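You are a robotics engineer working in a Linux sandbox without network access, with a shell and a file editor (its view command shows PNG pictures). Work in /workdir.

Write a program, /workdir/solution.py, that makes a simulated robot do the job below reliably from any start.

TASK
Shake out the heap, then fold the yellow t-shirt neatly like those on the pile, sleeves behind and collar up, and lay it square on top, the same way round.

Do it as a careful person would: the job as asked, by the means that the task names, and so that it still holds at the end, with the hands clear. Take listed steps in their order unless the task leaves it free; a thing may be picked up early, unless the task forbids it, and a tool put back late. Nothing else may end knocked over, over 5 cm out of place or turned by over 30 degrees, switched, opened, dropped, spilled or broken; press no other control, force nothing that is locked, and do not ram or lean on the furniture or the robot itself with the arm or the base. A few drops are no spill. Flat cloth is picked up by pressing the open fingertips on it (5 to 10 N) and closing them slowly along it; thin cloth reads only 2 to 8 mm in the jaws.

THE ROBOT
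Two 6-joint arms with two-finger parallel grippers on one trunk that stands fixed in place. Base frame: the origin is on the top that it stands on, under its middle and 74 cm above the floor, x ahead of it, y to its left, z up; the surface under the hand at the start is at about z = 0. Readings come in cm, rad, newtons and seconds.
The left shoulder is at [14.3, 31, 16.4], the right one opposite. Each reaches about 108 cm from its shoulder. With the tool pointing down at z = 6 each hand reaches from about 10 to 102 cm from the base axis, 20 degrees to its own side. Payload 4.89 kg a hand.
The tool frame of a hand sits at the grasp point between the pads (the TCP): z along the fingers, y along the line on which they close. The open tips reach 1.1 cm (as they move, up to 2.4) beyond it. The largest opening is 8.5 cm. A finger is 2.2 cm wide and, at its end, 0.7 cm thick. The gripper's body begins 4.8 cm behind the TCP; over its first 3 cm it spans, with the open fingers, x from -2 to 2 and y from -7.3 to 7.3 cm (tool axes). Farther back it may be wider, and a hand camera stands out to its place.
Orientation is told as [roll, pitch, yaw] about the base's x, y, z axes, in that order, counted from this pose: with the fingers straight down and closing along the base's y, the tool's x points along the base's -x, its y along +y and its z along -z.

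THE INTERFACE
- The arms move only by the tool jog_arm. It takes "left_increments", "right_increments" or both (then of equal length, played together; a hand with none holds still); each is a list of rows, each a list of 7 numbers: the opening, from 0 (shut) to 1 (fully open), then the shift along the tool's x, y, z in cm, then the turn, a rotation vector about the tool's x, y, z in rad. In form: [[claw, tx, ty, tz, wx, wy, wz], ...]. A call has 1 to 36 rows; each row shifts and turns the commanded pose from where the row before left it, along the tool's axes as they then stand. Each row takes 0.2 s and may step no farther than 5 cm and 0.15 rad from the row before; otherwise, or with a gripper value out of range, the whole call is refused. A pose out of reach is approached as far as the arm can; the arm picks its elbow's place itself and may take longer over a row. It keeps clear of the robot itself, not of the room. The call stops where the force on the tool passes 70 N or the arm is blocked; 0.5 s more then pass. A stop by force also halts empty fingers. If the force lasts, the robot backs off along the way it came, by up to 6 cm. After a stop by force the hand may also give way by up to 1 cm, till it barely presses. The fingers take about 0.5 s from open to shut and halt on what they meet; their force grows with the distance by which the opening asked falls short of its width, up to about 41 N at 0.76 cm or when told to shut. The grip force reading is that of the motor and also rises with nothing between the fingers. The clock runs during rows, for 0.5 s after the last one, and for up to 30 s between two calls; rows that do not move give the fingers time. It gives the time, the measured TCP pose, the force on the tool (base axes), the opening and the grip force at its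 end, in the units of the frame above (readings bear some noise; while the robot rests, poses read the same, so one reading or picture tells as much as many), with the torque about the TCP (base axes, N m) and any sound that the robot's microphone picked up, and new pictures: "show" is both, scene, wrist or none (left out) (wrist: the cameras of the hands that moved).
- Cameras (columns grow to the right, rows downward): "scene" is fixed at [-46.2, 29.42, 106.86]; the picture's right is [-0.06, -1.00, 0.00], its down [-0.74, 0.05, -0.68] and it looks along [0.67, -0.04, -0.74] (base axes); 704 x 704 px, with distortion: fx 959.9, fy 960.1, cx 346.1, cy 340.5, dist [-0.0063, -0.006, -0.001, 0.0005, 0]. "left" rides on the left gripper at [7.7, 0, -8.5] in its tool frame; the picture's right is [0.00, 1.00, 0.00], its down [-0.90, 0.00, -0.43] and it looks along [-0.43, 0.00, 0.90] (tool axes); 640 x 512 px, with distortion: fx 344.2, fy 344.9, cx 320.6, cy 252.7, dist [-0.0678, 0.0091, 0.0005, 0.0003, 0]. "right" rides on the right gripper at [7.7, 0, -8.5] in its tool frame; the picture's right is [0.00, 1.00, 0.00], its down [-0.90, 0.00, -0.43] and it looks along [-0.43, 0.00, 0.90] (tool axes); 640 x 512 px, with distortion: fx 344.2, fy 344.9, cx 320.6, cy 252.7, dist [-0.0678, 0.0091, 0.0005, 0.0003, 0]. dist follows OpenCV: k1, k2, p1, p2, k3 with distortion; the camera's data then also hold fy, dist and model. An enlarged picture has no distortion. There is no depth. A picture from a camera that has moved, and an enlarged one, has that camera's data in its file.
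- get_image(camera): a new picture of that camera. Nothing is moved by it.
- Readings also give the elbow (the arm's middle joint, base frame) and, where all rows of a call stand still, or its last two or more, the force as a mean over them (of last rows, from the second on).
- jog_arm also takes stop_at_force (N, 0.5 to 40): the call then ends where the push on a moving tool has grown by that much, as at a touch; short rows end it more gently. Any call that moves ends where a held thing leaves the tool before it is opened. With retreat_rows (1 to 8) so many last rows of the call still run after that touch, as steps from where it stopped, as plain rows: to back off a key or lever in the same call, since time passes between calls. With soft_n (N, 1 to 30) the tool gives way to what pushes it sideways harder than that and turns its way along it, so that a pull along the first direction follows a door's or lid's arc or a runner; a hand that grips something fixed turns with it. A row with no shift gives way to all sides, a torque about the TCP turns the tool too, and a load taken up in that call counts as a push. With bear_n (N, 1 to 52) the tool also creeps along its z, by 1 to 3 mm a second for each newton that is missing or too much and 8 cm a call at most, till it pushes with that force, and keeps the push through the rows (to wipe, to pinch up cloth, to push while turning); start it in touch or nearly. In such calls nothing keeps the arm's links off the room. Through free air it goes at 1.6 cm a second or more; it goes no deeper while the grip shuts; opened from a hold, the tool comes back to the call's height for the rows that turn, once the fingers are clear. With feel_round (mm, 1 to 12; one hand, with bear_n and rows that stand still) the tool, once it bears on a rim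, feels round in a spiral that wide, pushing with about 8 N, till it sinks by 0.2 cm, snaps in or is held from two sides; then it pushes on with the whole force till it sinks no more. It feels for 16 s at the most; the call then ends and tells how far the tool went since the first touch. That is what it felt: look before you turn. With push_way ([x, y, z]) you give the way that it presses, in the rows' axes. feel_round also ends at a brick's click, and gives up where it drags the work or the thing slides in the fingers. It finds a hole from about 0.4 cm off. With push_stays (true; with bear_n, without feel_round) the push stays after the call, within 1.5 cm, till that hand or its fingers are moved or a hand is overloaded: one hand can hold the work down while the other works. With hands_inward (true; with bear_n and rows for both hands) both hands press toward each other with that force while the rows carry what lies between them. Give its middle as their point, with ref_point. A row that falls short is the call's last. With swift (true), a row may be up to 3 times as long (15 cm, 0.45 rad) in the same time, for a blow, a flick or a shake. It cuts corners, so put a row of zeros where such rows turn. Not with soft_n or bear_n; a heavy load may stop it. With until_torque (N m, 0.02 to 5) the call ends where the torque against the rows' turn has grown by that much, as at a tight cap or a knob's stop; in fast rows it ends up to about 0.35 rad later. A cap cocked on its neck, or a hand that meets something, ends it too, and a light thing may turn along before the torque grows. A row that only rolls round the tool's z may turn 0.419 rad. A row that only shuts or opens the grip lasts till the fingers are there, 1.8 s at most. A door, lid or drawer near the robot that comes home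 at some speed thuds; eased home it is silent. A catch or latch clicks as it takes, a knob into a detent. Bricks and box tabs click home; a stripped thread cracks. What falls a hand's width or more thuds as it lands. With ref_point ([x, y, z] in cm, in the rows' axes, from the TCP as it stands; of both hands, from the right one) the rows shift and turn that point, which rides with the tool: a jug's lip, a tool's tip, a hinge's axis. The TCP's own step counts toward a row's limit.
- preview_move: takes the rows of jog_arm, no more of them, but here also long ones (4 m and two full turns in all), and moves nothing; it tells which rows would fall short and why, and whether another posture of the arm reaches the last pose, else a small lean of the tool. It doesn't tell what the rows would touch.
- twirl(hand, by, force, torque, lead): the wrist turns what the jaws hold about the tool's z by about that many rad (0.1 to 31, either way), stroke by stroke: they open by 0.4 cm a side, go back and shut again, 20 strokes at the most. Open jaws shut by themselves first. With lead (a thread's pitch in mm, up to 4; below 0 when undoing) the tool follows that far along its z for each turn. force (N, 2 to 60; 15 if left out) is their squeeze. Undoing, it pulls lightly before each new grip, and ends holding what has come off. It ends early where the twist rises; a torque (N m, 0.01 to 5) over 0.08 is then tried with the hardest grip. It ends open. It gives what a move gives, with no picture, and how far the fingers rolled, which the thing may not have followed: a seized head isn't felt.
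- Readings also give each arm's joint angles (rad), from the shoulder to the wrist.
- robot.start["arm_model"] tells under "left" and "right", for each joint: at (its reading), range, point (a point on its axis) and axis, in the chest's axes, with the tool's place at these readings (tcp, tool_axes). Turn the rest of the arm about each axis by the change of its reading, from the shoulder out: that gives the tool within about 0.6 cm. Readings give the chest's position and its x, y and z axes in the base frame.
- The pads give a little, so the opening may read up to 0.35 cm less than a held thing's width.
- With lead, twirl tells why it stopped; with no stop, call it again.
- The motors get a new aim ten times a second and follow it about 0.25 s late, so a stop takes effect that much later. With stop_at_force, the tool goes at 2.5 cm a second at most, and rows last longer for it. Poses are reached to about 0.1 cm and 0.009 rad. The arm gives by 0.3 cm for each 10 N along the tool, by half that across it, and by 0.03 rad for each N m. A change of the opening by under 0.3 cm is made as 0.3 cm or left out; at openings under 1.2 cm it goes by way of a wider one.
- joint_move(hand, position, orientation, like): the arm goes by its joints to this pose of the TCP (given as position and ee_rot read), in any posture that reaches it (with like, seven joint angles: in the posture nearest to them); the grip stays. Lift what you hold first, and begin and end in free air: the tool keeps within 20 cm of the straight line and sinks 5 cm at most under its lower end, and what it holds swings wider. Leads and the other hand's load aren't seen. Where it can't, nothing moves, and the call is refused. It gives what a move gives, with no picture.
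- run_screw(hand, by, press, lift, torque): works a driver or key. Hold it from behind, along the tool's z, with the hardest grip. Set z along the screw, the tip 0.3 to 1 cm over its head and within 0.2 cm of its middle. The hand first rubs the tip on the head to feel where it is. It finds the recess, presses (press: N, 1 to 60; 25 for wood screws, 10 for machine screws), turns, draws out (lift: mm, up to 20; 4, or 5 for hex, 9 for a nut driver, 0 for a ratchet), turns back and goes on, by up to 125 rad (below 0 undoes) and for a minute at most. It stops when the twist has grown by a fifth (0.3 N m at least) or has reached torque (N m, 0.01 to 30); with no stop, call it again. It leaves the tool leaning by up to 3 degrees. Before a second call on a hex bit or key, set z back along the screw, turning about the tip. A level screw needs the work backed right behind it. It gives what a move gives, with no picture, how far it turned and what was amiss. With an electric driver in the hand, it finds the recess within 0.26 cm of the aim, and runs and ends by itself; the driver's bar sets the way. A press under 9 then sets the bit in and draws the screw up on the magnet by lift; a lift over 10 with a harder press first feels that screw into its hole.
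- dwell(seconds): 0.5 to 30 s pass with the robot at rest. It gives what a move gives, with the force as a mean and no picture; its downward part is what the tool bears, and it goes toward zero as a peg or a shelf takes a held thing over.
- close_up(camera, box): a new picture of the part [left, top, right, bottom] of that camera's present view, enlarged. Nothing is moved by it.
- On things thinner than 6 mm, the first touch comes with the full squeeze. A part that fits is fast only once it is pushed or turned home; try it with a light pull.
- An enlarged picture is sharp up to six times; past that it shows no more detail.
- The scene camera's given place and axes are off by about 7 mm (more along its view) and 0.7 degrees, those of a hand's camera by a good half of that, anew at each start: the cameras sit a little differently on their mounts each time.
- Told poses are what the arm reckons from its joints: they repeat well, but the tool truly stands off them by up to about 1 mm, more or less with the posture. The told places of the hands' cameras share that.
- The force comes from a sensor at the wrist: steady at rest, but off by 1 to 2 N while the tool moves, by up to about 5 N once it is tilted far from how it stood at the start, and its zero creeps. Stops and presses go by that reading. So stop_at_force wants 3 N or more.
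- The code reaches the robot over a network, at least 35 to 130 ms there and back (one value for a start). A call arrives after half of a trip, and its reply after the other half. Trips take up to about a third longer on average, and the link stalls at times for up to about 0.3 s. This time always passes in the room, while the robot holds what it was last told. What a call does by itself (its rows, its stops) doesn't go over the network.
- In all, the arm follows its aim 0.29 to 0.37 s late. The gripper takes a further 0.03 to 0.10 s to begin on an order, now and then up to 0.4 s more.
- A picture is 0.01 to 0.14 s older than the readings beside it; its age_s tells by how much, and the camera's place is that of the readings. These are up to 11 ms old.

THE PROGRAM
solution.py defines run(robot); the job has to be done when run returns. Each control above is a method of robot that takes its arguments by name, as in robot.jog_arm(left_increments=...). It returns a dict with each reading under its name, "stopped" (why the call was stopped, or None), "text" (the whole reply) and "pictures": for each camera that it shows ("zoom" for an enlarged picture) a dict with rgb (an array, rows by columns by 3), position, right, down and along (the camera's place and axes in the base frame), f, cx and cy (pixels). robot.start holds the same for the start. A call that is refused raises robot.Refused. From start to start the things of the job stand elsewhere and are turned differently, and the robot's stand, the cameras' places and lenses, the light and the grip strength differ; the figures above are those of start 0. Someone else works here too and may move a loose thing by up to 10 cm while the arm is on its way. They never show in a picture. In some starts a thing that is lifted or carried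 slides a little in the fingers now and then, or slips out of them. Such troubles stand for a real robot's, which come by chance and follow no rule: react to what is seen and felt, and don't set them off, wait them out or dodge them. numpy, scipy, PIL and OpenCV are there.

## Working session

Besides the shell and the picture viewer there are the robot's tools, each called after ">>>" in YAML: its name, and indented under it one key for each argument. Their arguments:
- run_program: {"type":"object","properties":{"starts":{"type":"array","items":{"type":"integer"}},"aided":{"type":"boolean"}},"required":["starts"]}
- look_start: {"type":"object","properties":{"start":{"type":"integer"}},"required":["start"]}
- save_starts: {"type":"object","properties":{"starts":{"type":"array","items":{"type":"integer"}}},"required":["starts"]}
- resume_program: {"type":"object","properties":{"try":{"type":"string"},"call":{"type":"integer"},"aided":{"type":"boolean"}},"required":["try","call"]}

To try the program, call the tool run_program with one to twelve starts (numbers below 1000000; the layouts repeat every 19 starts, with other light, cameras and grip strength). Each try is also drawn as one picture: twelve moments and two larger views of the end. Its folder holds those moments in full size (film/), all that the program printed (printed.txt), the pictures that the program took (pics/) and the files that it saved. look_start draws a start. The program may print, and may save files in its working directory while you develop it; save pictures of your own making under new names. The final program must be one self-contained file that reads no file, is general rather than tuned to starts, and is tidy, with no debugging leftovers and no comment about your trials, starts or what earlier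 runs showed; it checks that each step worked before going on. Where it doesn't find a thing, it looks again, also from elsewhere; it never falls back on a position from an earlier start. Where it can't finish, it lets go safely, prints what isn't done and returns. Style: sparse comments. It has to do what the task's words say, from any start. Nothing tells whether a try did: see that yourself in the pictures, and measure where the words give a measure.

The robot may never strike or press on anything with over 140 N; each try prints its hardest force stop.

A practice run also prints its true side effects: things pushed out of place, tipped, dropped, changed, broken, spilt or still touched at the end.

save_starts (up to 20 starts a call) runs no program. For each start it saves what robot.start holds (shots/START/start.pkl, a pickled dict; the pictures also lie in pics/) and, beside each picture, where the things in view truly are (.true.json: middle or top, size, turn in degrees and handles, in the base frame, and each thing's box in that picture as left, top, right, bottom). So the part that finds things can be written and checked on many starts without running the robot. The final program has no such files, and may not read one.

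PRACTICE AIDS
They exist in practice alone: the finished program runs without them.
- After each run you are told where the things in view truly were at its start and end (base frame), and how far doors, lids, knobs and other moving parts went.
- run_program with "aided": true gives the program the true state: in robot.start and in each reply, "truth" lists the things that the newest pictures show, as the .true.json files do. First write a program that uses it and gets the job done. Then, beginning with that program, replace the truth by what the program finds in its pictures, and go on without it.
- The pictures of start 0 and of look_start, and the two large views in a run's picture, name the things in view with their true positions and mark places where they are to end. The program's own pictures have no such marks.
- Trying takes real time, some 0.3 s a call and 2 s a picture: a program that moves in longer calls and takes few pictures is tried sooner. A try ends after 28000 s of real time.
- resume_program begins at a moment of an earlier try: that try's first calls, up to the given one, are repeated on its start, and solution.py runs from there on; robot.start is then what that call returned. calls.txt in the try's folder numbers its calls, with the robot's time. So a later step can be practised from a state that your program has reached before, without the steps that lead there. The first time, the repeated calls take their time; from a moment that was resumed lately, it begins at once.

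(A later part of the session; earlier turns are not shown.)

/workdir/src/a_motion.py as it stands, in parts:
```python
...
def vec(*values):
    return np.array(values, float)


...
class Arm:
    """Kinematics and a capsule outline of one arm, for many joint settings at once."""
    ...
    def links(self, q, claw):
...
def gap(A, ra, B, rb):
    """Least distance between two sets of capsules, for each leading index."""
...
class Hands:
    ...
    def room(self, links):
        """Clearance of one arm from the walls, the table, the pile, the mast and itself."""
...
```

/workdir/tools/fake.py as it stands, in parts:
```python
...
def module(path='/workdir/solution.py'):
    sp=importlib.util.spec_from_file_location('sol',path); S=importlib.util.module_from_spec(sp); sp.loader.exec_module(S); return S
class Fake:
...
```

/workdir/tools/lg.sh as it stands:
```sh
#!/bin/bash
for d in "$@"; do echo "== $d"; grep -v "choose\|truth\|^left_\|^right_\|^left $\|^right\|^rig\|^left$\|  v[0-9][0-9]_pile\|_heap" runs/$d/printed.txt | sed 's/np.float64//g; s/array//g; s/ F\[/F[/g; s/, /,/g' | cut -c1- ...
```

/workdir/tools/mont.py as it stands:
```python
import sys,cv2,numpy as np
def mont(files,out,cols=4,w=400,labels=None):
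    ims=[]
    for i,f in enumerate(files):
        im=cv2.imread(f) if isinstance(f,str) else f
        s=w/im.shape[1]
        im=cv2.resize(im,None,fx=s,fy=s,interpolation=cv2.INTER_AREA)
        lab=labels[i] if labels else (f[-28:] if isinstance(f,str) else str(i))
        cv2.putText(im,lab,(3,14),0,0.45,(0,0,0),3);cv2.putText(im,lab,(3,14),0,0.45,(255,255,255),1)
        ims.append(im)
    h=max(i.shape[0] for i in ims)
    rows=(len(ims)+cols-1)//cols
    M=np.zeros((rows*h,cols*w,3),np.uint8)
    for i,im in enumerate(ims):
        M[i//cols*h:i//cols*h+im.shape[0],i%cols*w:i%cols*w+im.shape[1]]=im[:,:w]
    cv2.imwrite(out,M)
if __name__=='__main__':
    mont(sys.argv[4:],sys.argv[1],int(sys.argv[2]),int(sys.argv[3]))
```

View /workdir/runs/025_start46/film.png

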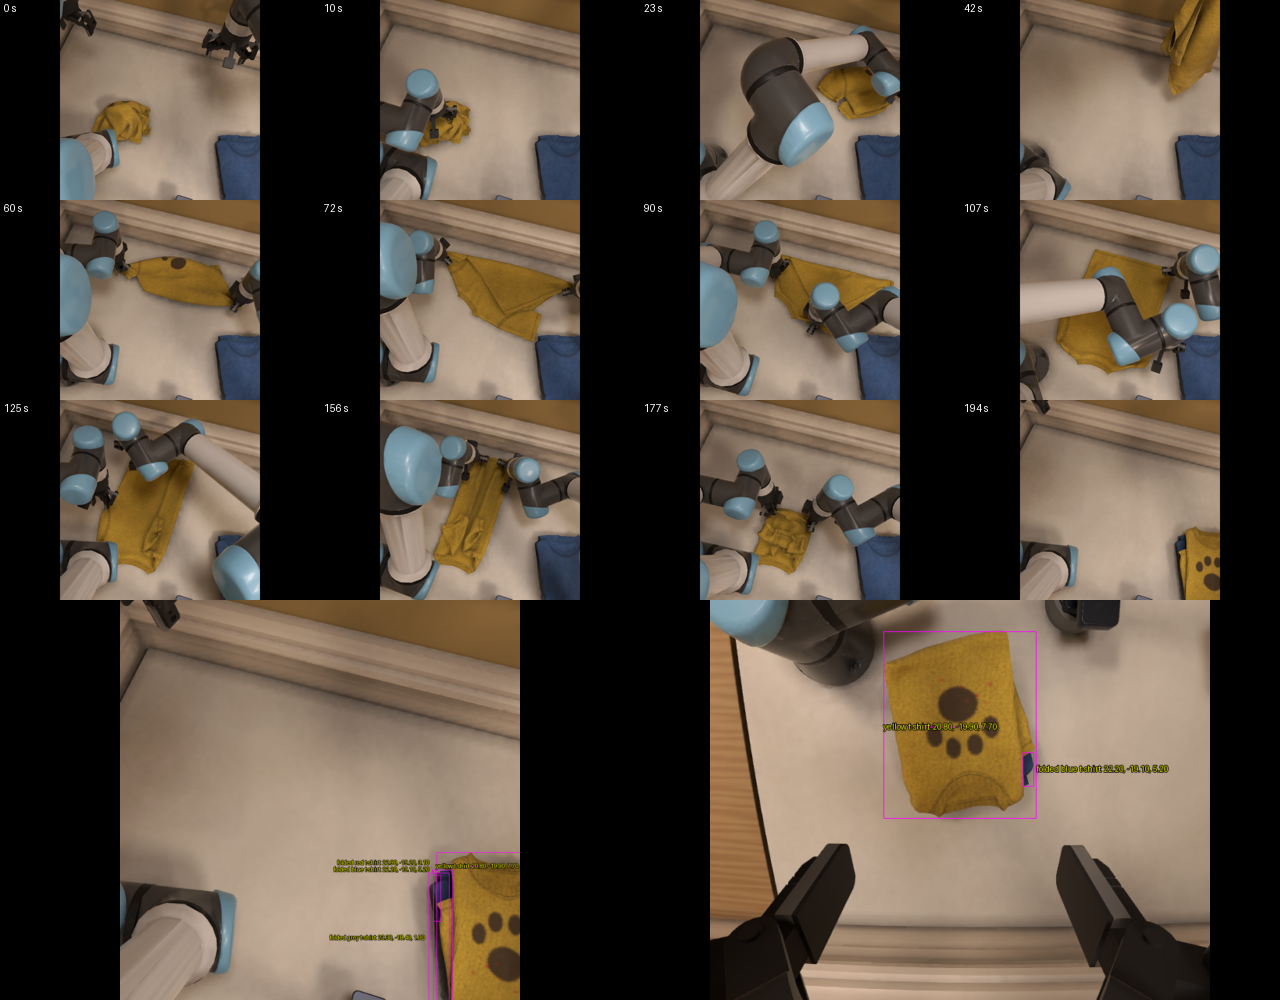

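View /workdir/view/looks.png

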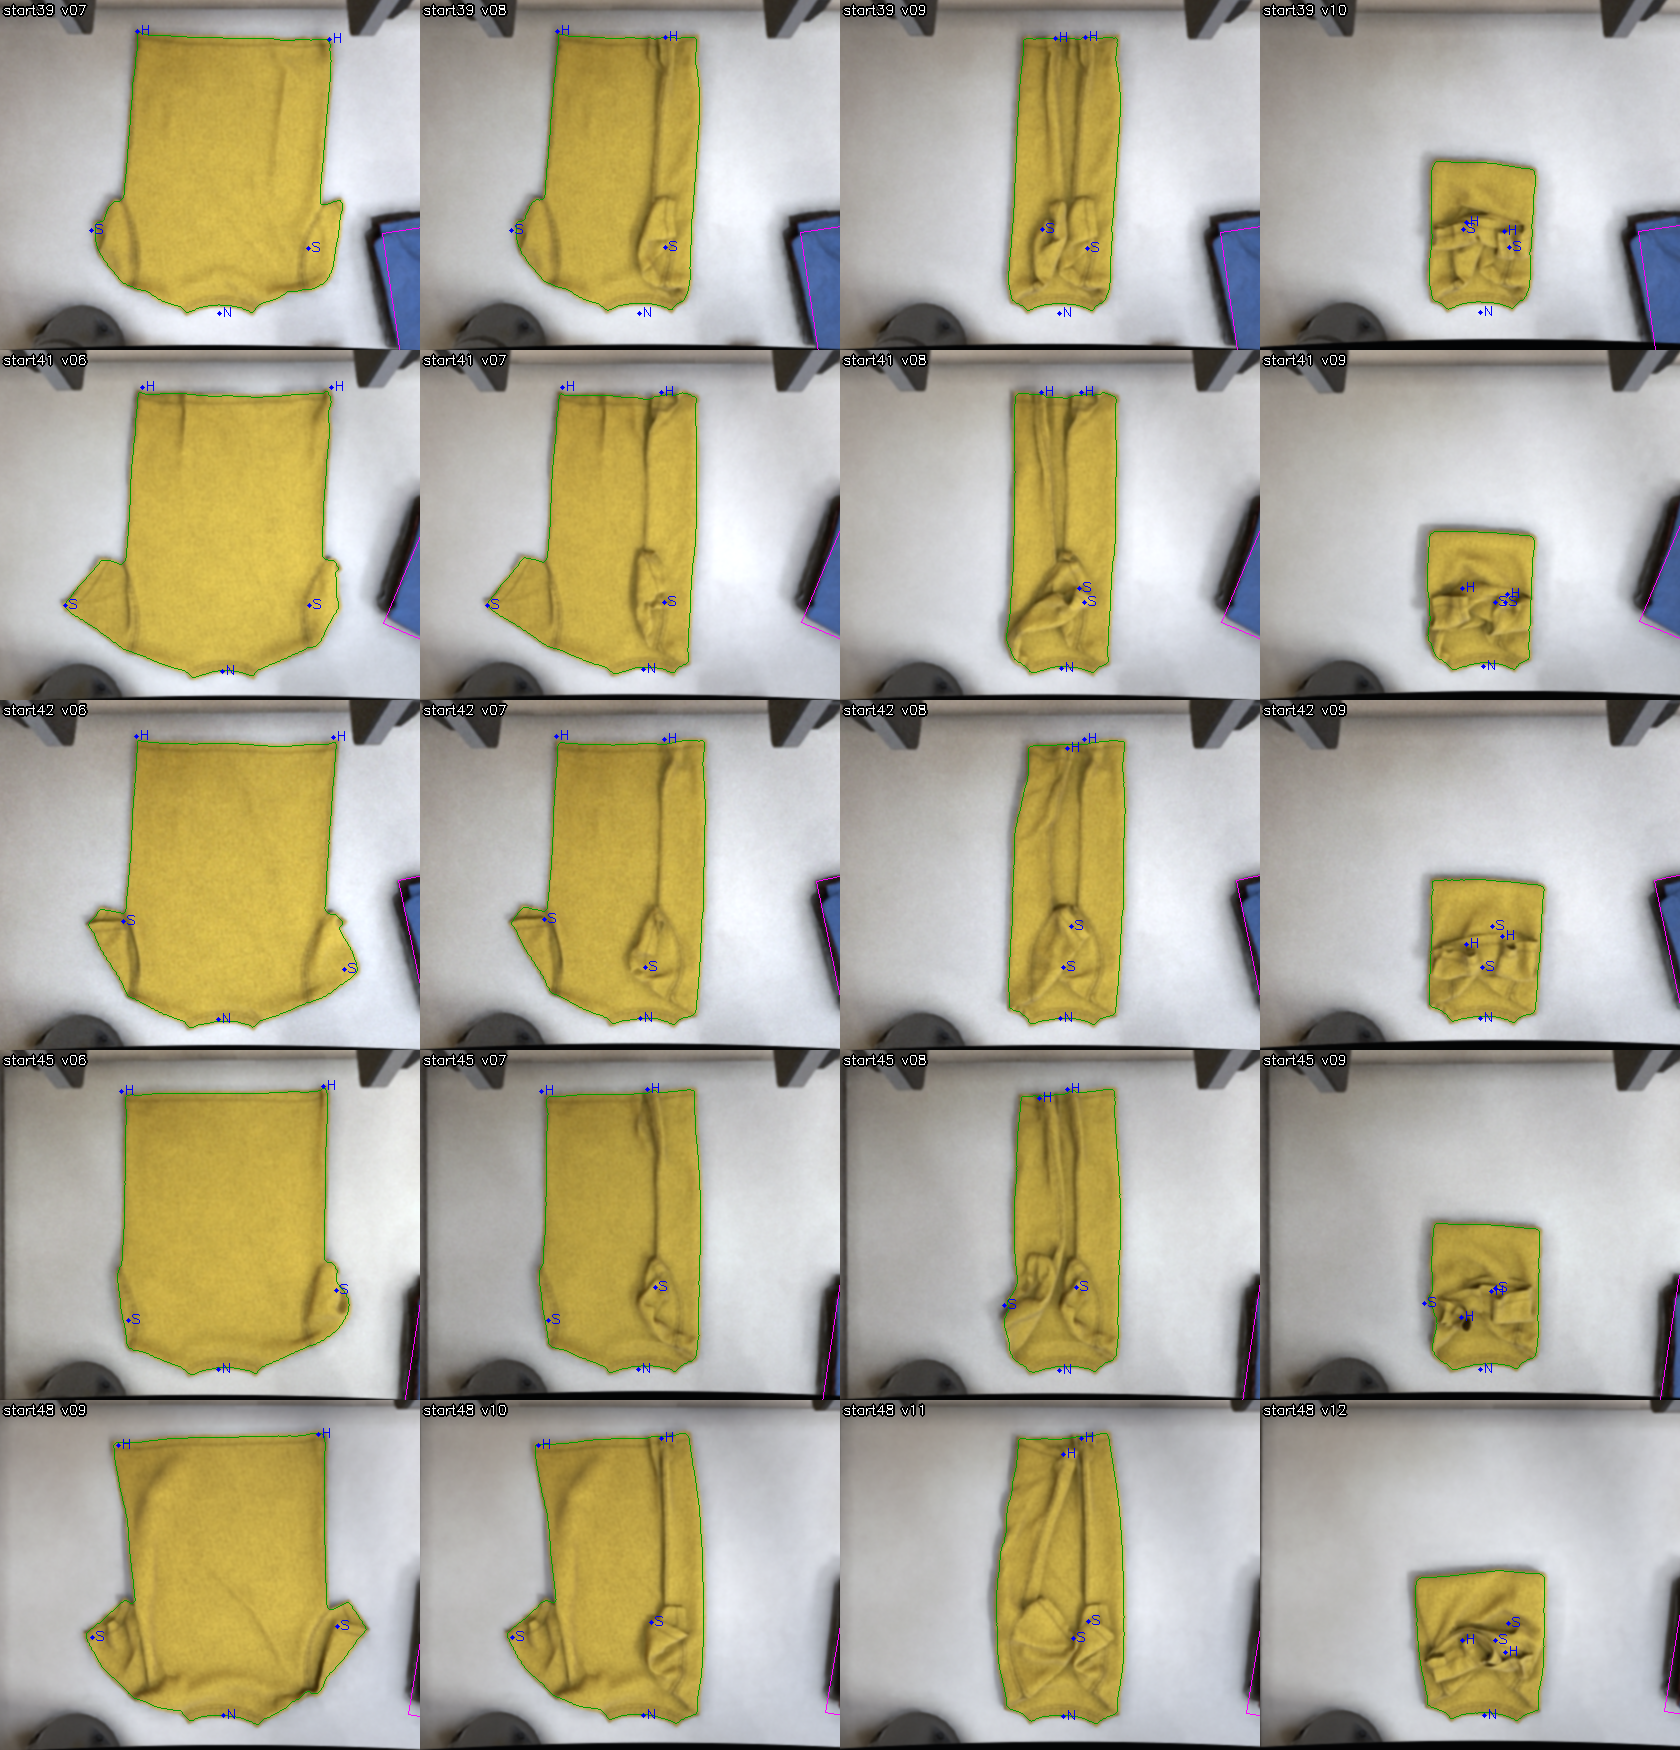

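```bash
cd /workdir && python - <<'EOF'
import sys,glob,cv2,numpy as np; sys.path.insert(0,'/workdir/tools')
from mont import mont
ims=[];labs=[]
for r,idx in (('44',(0,2,3,4,5)),('55',(0,2,3)),('38',(2,3)),('40',(2,3)),('48',(0,1,2,3))):
    fs=sorted(glob.glob(f'/workdir/runs/025_start{r}/v*_look.png'))
    for i in idx:
        f=fs[i]; ims.append(cv2.imread(f)[10:360,20:500]); labs.append(r+' '+f[-12:-9])
mont(ims,'/workdir/view/m.png',4,480,labs)
EOF
W=170 tools/lg.sh 025_start44 025_start55 025_start48| grep -v "side \|^    left\|^    right" | awk '/==/{n=0} {n++} n<30' 
cat > /tmp/t4.py <<'EOF'
import sys; sys.path.insert(0,'/workdir/tools')
from fake import *
S=module()
F=Fake(S,0); H=S.Hands(F); H.walls=S.vec(64,75)
N = "base sh up el fore w1 w2 w3 palm cam box heel tips".split(); r=S.Arm.RADII
def tab(L):
    out=[(round(float(S.gap(L[:,a:a+1],r[a:a+1],L[:,b:b+1],r[b:b+1])[0]),1),N[a]+'-'+N[b]) for a in range(5,13) for b in range(5) if (a,b) not in((5,4),(6,4),(7,4))]
    return sorted(out)[:6]
for q,c in (([0.115,-0.213,2.417,1.801,2.049,-0.84],.5),([0.082,-0.204,2.477,1.895,2.063,-0.873],0),([0.112,-0.197,2.386,1.716,1.977,-0.661],.5),([0.084,-0.199,2.447,1.792,1.993,-0.693],0)):
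    L=H.arms['left'].links(np.array([q]),c); print(tab(L), H.room(L)); print({n:L[0,i].round(0).tolist() for i,n in enumerate(N) if n in('sh','up','w1','w2','w3','cam','fore')})
EOF
python /tmp/t4.py
```

```text
== 025_start44
walls [64.7 66. ]
pile [ 18.3 -14.4] -1.1 [23.7 21.2  5.8]
    pairs []
fell short 2.2 time_s: 8.6
ri
fell short 2.2 time_s: 9.5
ri
[170|20] top l[32.0,32.0,58.1]F[0.0,0.1,-0.1] w4.33 r[28.4,27.2,9.5]F[0.1,-0.2,0.8] w0.49
[504|30] laid l[32.0,32.0,58.1]F[0.1,0.1,-0.2] w4.33 r[51.0,-15.9,3.6]F[-0.9,1.5,4.8] w0.46
  v03_line area 389
[1039|43] pinched l[41.0,3.5,2.8]F[0.2,-0.7,9.7] w0.76 r[51.0,-15.9,3.6]F[0.6,1.1,4.0] w0.46
    length 22.0
[1287|54] laid l[46.7,37.1,3.5]F[0.3,-0.7,1.0] w0.68 r[38.0,-21.9,37.8]F[-0.2,0.0,0.0] w4.26
  v04_line area 622
[1521|67] pinched l[46.7,37.0,3.6]F[-0.1,-0.4,0.8] w0.68 r[40.2,-7.9,2.7]F[1.2,-0.6,8.1] w0.76
    length 45.5
stopped: stopped in row 10 (right hand): the force on the tool changed by as much as was asked; the commanded pose now lies on the row's line,as far along as 
[1613|74] taut l[44.2,35.7,49.9]F[0.4,-3.4,-0.5] w0.68 r[43.9,-17.7,49.9]F[0.4,2.8,0.0] w0.34
[1695|80] across l[54.2,38.7,3.6]F[-0.8,-3.1,1.1] w0.72 r[54.3,-13.5,3.6]F[-0.4,2.9,0.5] w0.34
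  v05_look area 871
    neck fits [0.59,0.68,0.24]
[1893|98] pinched l[52.7,37.2,3.0]F[0.7,-0.7,6.9] w0.8 r[39.0,22.9,2.8]F[-0.3,-1.5,8.1] w0.27
[2021|108] carried l[19.2,31.7,3.6]F[1.4,-0.1,1.7] w0.65 r[19.0,11.9,3.6]F[-0.3,-0.8,0.7] w0.23
  v06_look area 1226
    neck fits [1.19,0.86,0.89]
[2080|120] pinched l[48.5,37.2,2.6]F[-0.2,2.6,8.1] w0.3 r[56.8,10.9,2.8]F[0.3,-2.8,8.8] w0.3
[2176|130] carried l[57.4,36.2,3.6]F[-0.5,0.2,-0.2] w0.3 r[57.3,7.6,3.5]F[-0.8,0.0,0.4] w0.27
  v07_look area 1565
== 025_start55
walls [63.7 55.7]
pile [ 15.5 -21.3] -9.8 [23.6 21.2  6.4]
    pairs []
[119|14] top l[32.0,32.0,58.1]F[0.0,0.0,0.0] w4.22 r[31.1,23.7,9.6]F[1.1,0.3,0.7] w0.38
[465|25] laid l[32.0,32.0,58.1]F[0.3,0.2,-0.2] w4.22 r[50.9,-16.0,3.5]F[-1.0,1.9,3.4] w0.35
  v03_line area 443
[943|35] pinched l[37.9,5.4,2.8]F[0.6,-1.6,8.2] w0.48 r[50.8,-16.1,3.6]F[0.6,1.2,3.3] w0.35
    length 25.2
[1244|46] laid l[47.0,37.2,3.6]F[0.0,-0.7,2.1] w0.45 r[38.2,-21.9,38.0]F[1.4,0.5,-0.2] w4.29
  v04_line area 588
[1481|59] pinched l[47.0,37.2,3.6]F[0.3,-0.5,1.1] w0.45 r[40.7,-4.9,2.6]F[0.9,-0.5,7.5] w0.61
    length 42.6
stopped: stopped in row 13 (right hand): the force on the tool changed by as much as was asked; the commanded pose now lies on the row's line,as far along as 
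[1596|67] taut l[44.0,33.8,49.9]F[0.1,-3.1,-0.1] w0.45 r[44.0,-19.2,50.0]F[0.4,3.3,-0.6] w0.35
[1677|73] across l[53.1,37.0,3.6]F[-0.3,-2.7,1.2] w0.45 r[53.0,-15.2,3.5]F[-0.1,4.5,-0.1] w0.35
  v05_look area 884
    neck fits [0.82,0.7,0.33]
[1852|90] pinched l[50.5,34.5,2.9]F[1.3,-0.6,7.1] w0.61 r[37.8,21.8,2.6]F[1.4,0.7,5.8] w0.26
[1972|100] carried l[19.0,27.6,3.5]F[-0.4,-1.4,2.1] w0.29 r[19.1,9.2,3.5]F[3.6,-0.9,1.8] w0.19
  v06_look area 1036
    neck fits [1.25,1.27,0.83]
    pairs [([[15.5,28.2],[60.5,9.9]],(48.6))]
[2093|120] pinched l[18.3,27.2,2.7]F[-0.6,1.1,11.6] w0.67 r[57.9,11.0,2.8]F[1.0,2.4,8.4] w0.67
stopped: stopped in row 11 (right hand): the force on the tool changed by as much as was asked; the commanded pose now lies on the row's line,as far along as 
[2186|128] taut l[43.8,34.1,49.6]F[-0.5,-4.5,0.1] w0.35 r[44.0,-18.0,50.0]F[0.7,5.5,-0.8] w0.64
[2257|133] across l[53.2,36.9,3.6]F[-0.9,-2.0,0.7] w0.35 r[53.0,-14.1,3.6]F[-0.7,3.7,0.4] w0.64
  v07_look area 1146
    neck fits [0.61,0.42,0.29]
== 025_start48
walls [65.  56.5]
pile [ 24.9 -22.8] -9.4 [23.7 21.2  5.7]
    pairs []
[163|15] top l[32.0,31.9,57.9]F[0.3,0.6,0.4] w4.25 r[30.3,20.2,9.4]F[-0.1,-0.5,0.5] w0.48
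[534|25] laid l[32.0,31.9,57.9]F[0.1,0.7,0.4] w4.25 r[50.9,-15.8,3.7]F[-1.7,1.7,8.3] w0.44
  v03_line area 428
[1170|40] pinched l[37.2,4.4,2.6]F[1.0,1.2,7.6] w0.67 r[50.9,-15.8,3.7]F[-2.3,1.1,7.8] w0.44
    length 24.4
[1425|51] laid l[47.2,37.1,3.6]F[0.0,-0.6,1.7] w0.63 r[38.0,-21.8,37.9]F[-1.2,0.3,1.1] w4.25
  v04_line area 501
[1667|64] pinched l[47.2,37.1,3.6]F[0.0,-0.5,1.6] w0.63 r[48.5,-5.2,2.9]F[-0.6,-0.9,8.0] w0.63
    length 42.3
stopped: stopped in row 11 (right hand): the force on the tool changed by as much as was asked; the commanded pose now lies on the row's line,as far along as 
[1780|72] taut l[43.9,33.7,49.8]F[0.3,-3.0,0.3] w0.59 r[44.0,-17.6,49.9]F[-1.6,2.9,-0.5] w0.41
[1861|77] across l[54.4,37.0,3.5]F[-0.2,-3.7,0.9] w0.59 r[54.4,-13.2,3.5]F[-2.2,4.3,0.5] w0.37
  v05_look area 912
    neck fits [0.88,0.94,0.82]
    pairs [([[59.2,38.4],[32.9,5.4]],(42.2)),([[43.8,23.6],[54.4,-17.1]],(42.0))]
[2114|100] pinched l[57.6,35.9,2.8]F[0.7,-2.7,9.3] w0.55 r[35.5,5.7,2.7]F[-0.5,-0.6,7.2] w0.33
stopped: stopped in row 3 (right hand): the force on the tool changed by as much as was asked; the commanded pose now lies on the row's line,as far along as t
[2181|106] taut l[44.2,33.9,49.6]F[0.2,-4.8,-0.7] w0.52 r[44.2,-5.2,49.6]F[-1.2,5.3,0.7] w0.33
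[2259|111] across l[54.4,37.1,3.6]F[0.1,-2.1,1.4] w0.48 r[54.6,-1.4,3.6]F[-2.8,3.6,0.2] w0.33
  v06_look area 1366
    neck fits [0.21,1.15,0.96]
  tight 0.2 (0.2,'arms','w2-box',2)
[2423|130] pinched l[49.8,38.5,3.1]F[-0.6,-1.9,6.7] w0.22 r[29.5,35.4,2.8]F[1.9,0.1,7.8] w0.22
  tight 0.7 (0.7,'arms','w1-box',0)
[2575|140] carried l[19.1,28.3,3.6]F[-0.7,0.2,0.1] w0.18 r[19.3,8.5,3.4]F[-0.4,-0.5,0.4] w0.22
[(3.2, 'cam-fore'), (12.5, 'palm-fore'), (13.7, 'tips-base'), (13.9, 'palm-sh'), (14.0, 'heel-base'), (14.1, 'box-fore')] [3.24330455]
{'sh': [[6.0, 42.0, 16.0], [4.0, 27.0, 16.0]], 'up': [[4.0, 28.0, 16.0], [-5.0, 29.0, 58.0]], 'fore': [[-3.0, 42.0, 58.0], [28.0, 39.0, 35.0]], 'w1': [[29.0, 41.0, 35.0], [27.0, 26.0, 35.0]], 'w2': [[26.0, 26.0, 36.0], [33.0, 30.0, 23.0]], 'w3': [[34.0, 29.0, 24.0], [33.0, 30.0, 22.0]], 'cam': [[31.0, 33.0, 23.0], [28.0, 39.0, 25.0]]}
[(3.1, 'cam-fore'), (12.3, 'palm-fore'), (13.1, 'cam-base'), (13.7, 'palm-sh'), (13.8, 'palm-base'), (14.0, 'box-fore')] [3.08638938]
{'sh': [[6.0, 42.0, 16.0], [5.0, 27.0, 16.0]], 'up': [[5.0, 28.0, 16.0], [-4.0, 29.0, 58.0]], 'fore': [[-3.0, 42.0, 58.0], [27.0, 40.0, 33.0]], 'w1': [[27.0, 41.0, 33.0], [26.0, 27.0, 33.0]], 'w2': [[25.0, 26.0, 34.0], [33.0, 31.0, 21.0]], 'w3': [[33.0, 30.0, 22.0], [32.0, 31.0, 21.0]], 'cam': [[31.0, 34.0, 21.0], [28.0, 40.0, 23.0]]}
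[(4.4, 'cam-fore'), (13.0, 'palm-fore'), (13.3, 'cam-base'), (13.4, 'tips-base'), (13.9, 'palm-sh'), (14.0, 'heel-sh')] [4.36788169]
{'sh': [[6.0, 42.0, 16.0], [4.0, 27.0, 16.0]], 'up': [[4.0, 28.0, 16.0], [-4.0, 29.0, 58.0]], 'fore': [[-2.0, 42.0, 58.0], [29.0, 39.0, 35.0]], 'w1': [[30.0, 40.0, 35.0], [28.0, 26.0, 35.0]], 'w2': [[27.0, 26.0, 37.0], [33.0, 29.0, 23.0]], 'w3': [[34.0, 29.0, 24.0], [33.0, 30.0, 22.0]], 'cam': [[31.0, 32.0, 23.0], [27.0, 37.0, 25.0]]}
[(4.1, 'cam-fore'), (11.7, 'cam-base'), (12.9, 'cam-sh'), (12.9, 'palm-fore'), (13.3, 'palm-sh'), (13.5, 'tips-base')] [4.09359569]
{'sh': [[6.0, 42.0, 16.0], [5.0, 27.0, 16.0]], 'up': [[5.0, 28.0, 16.0], [-4.0, 29.0, 58.0]], 'fore': [[-2.0, 42.0, 58.0], [28.0, 39.0, 34.0]], 'w1': [[28.0, 41.0, 34.0], [27.0, 27.0, 34.0]], 'w2': [[26.0, 26.0, 35.0], [32.0, 30.0, 21.0]], 'w3': [[33.0, 30.0, 22.0], [32.0, 31.0, 21.0]], 'cam': [[30.0, 33.0, 21.0], [26.0, 38.0, 23.0]]}
```

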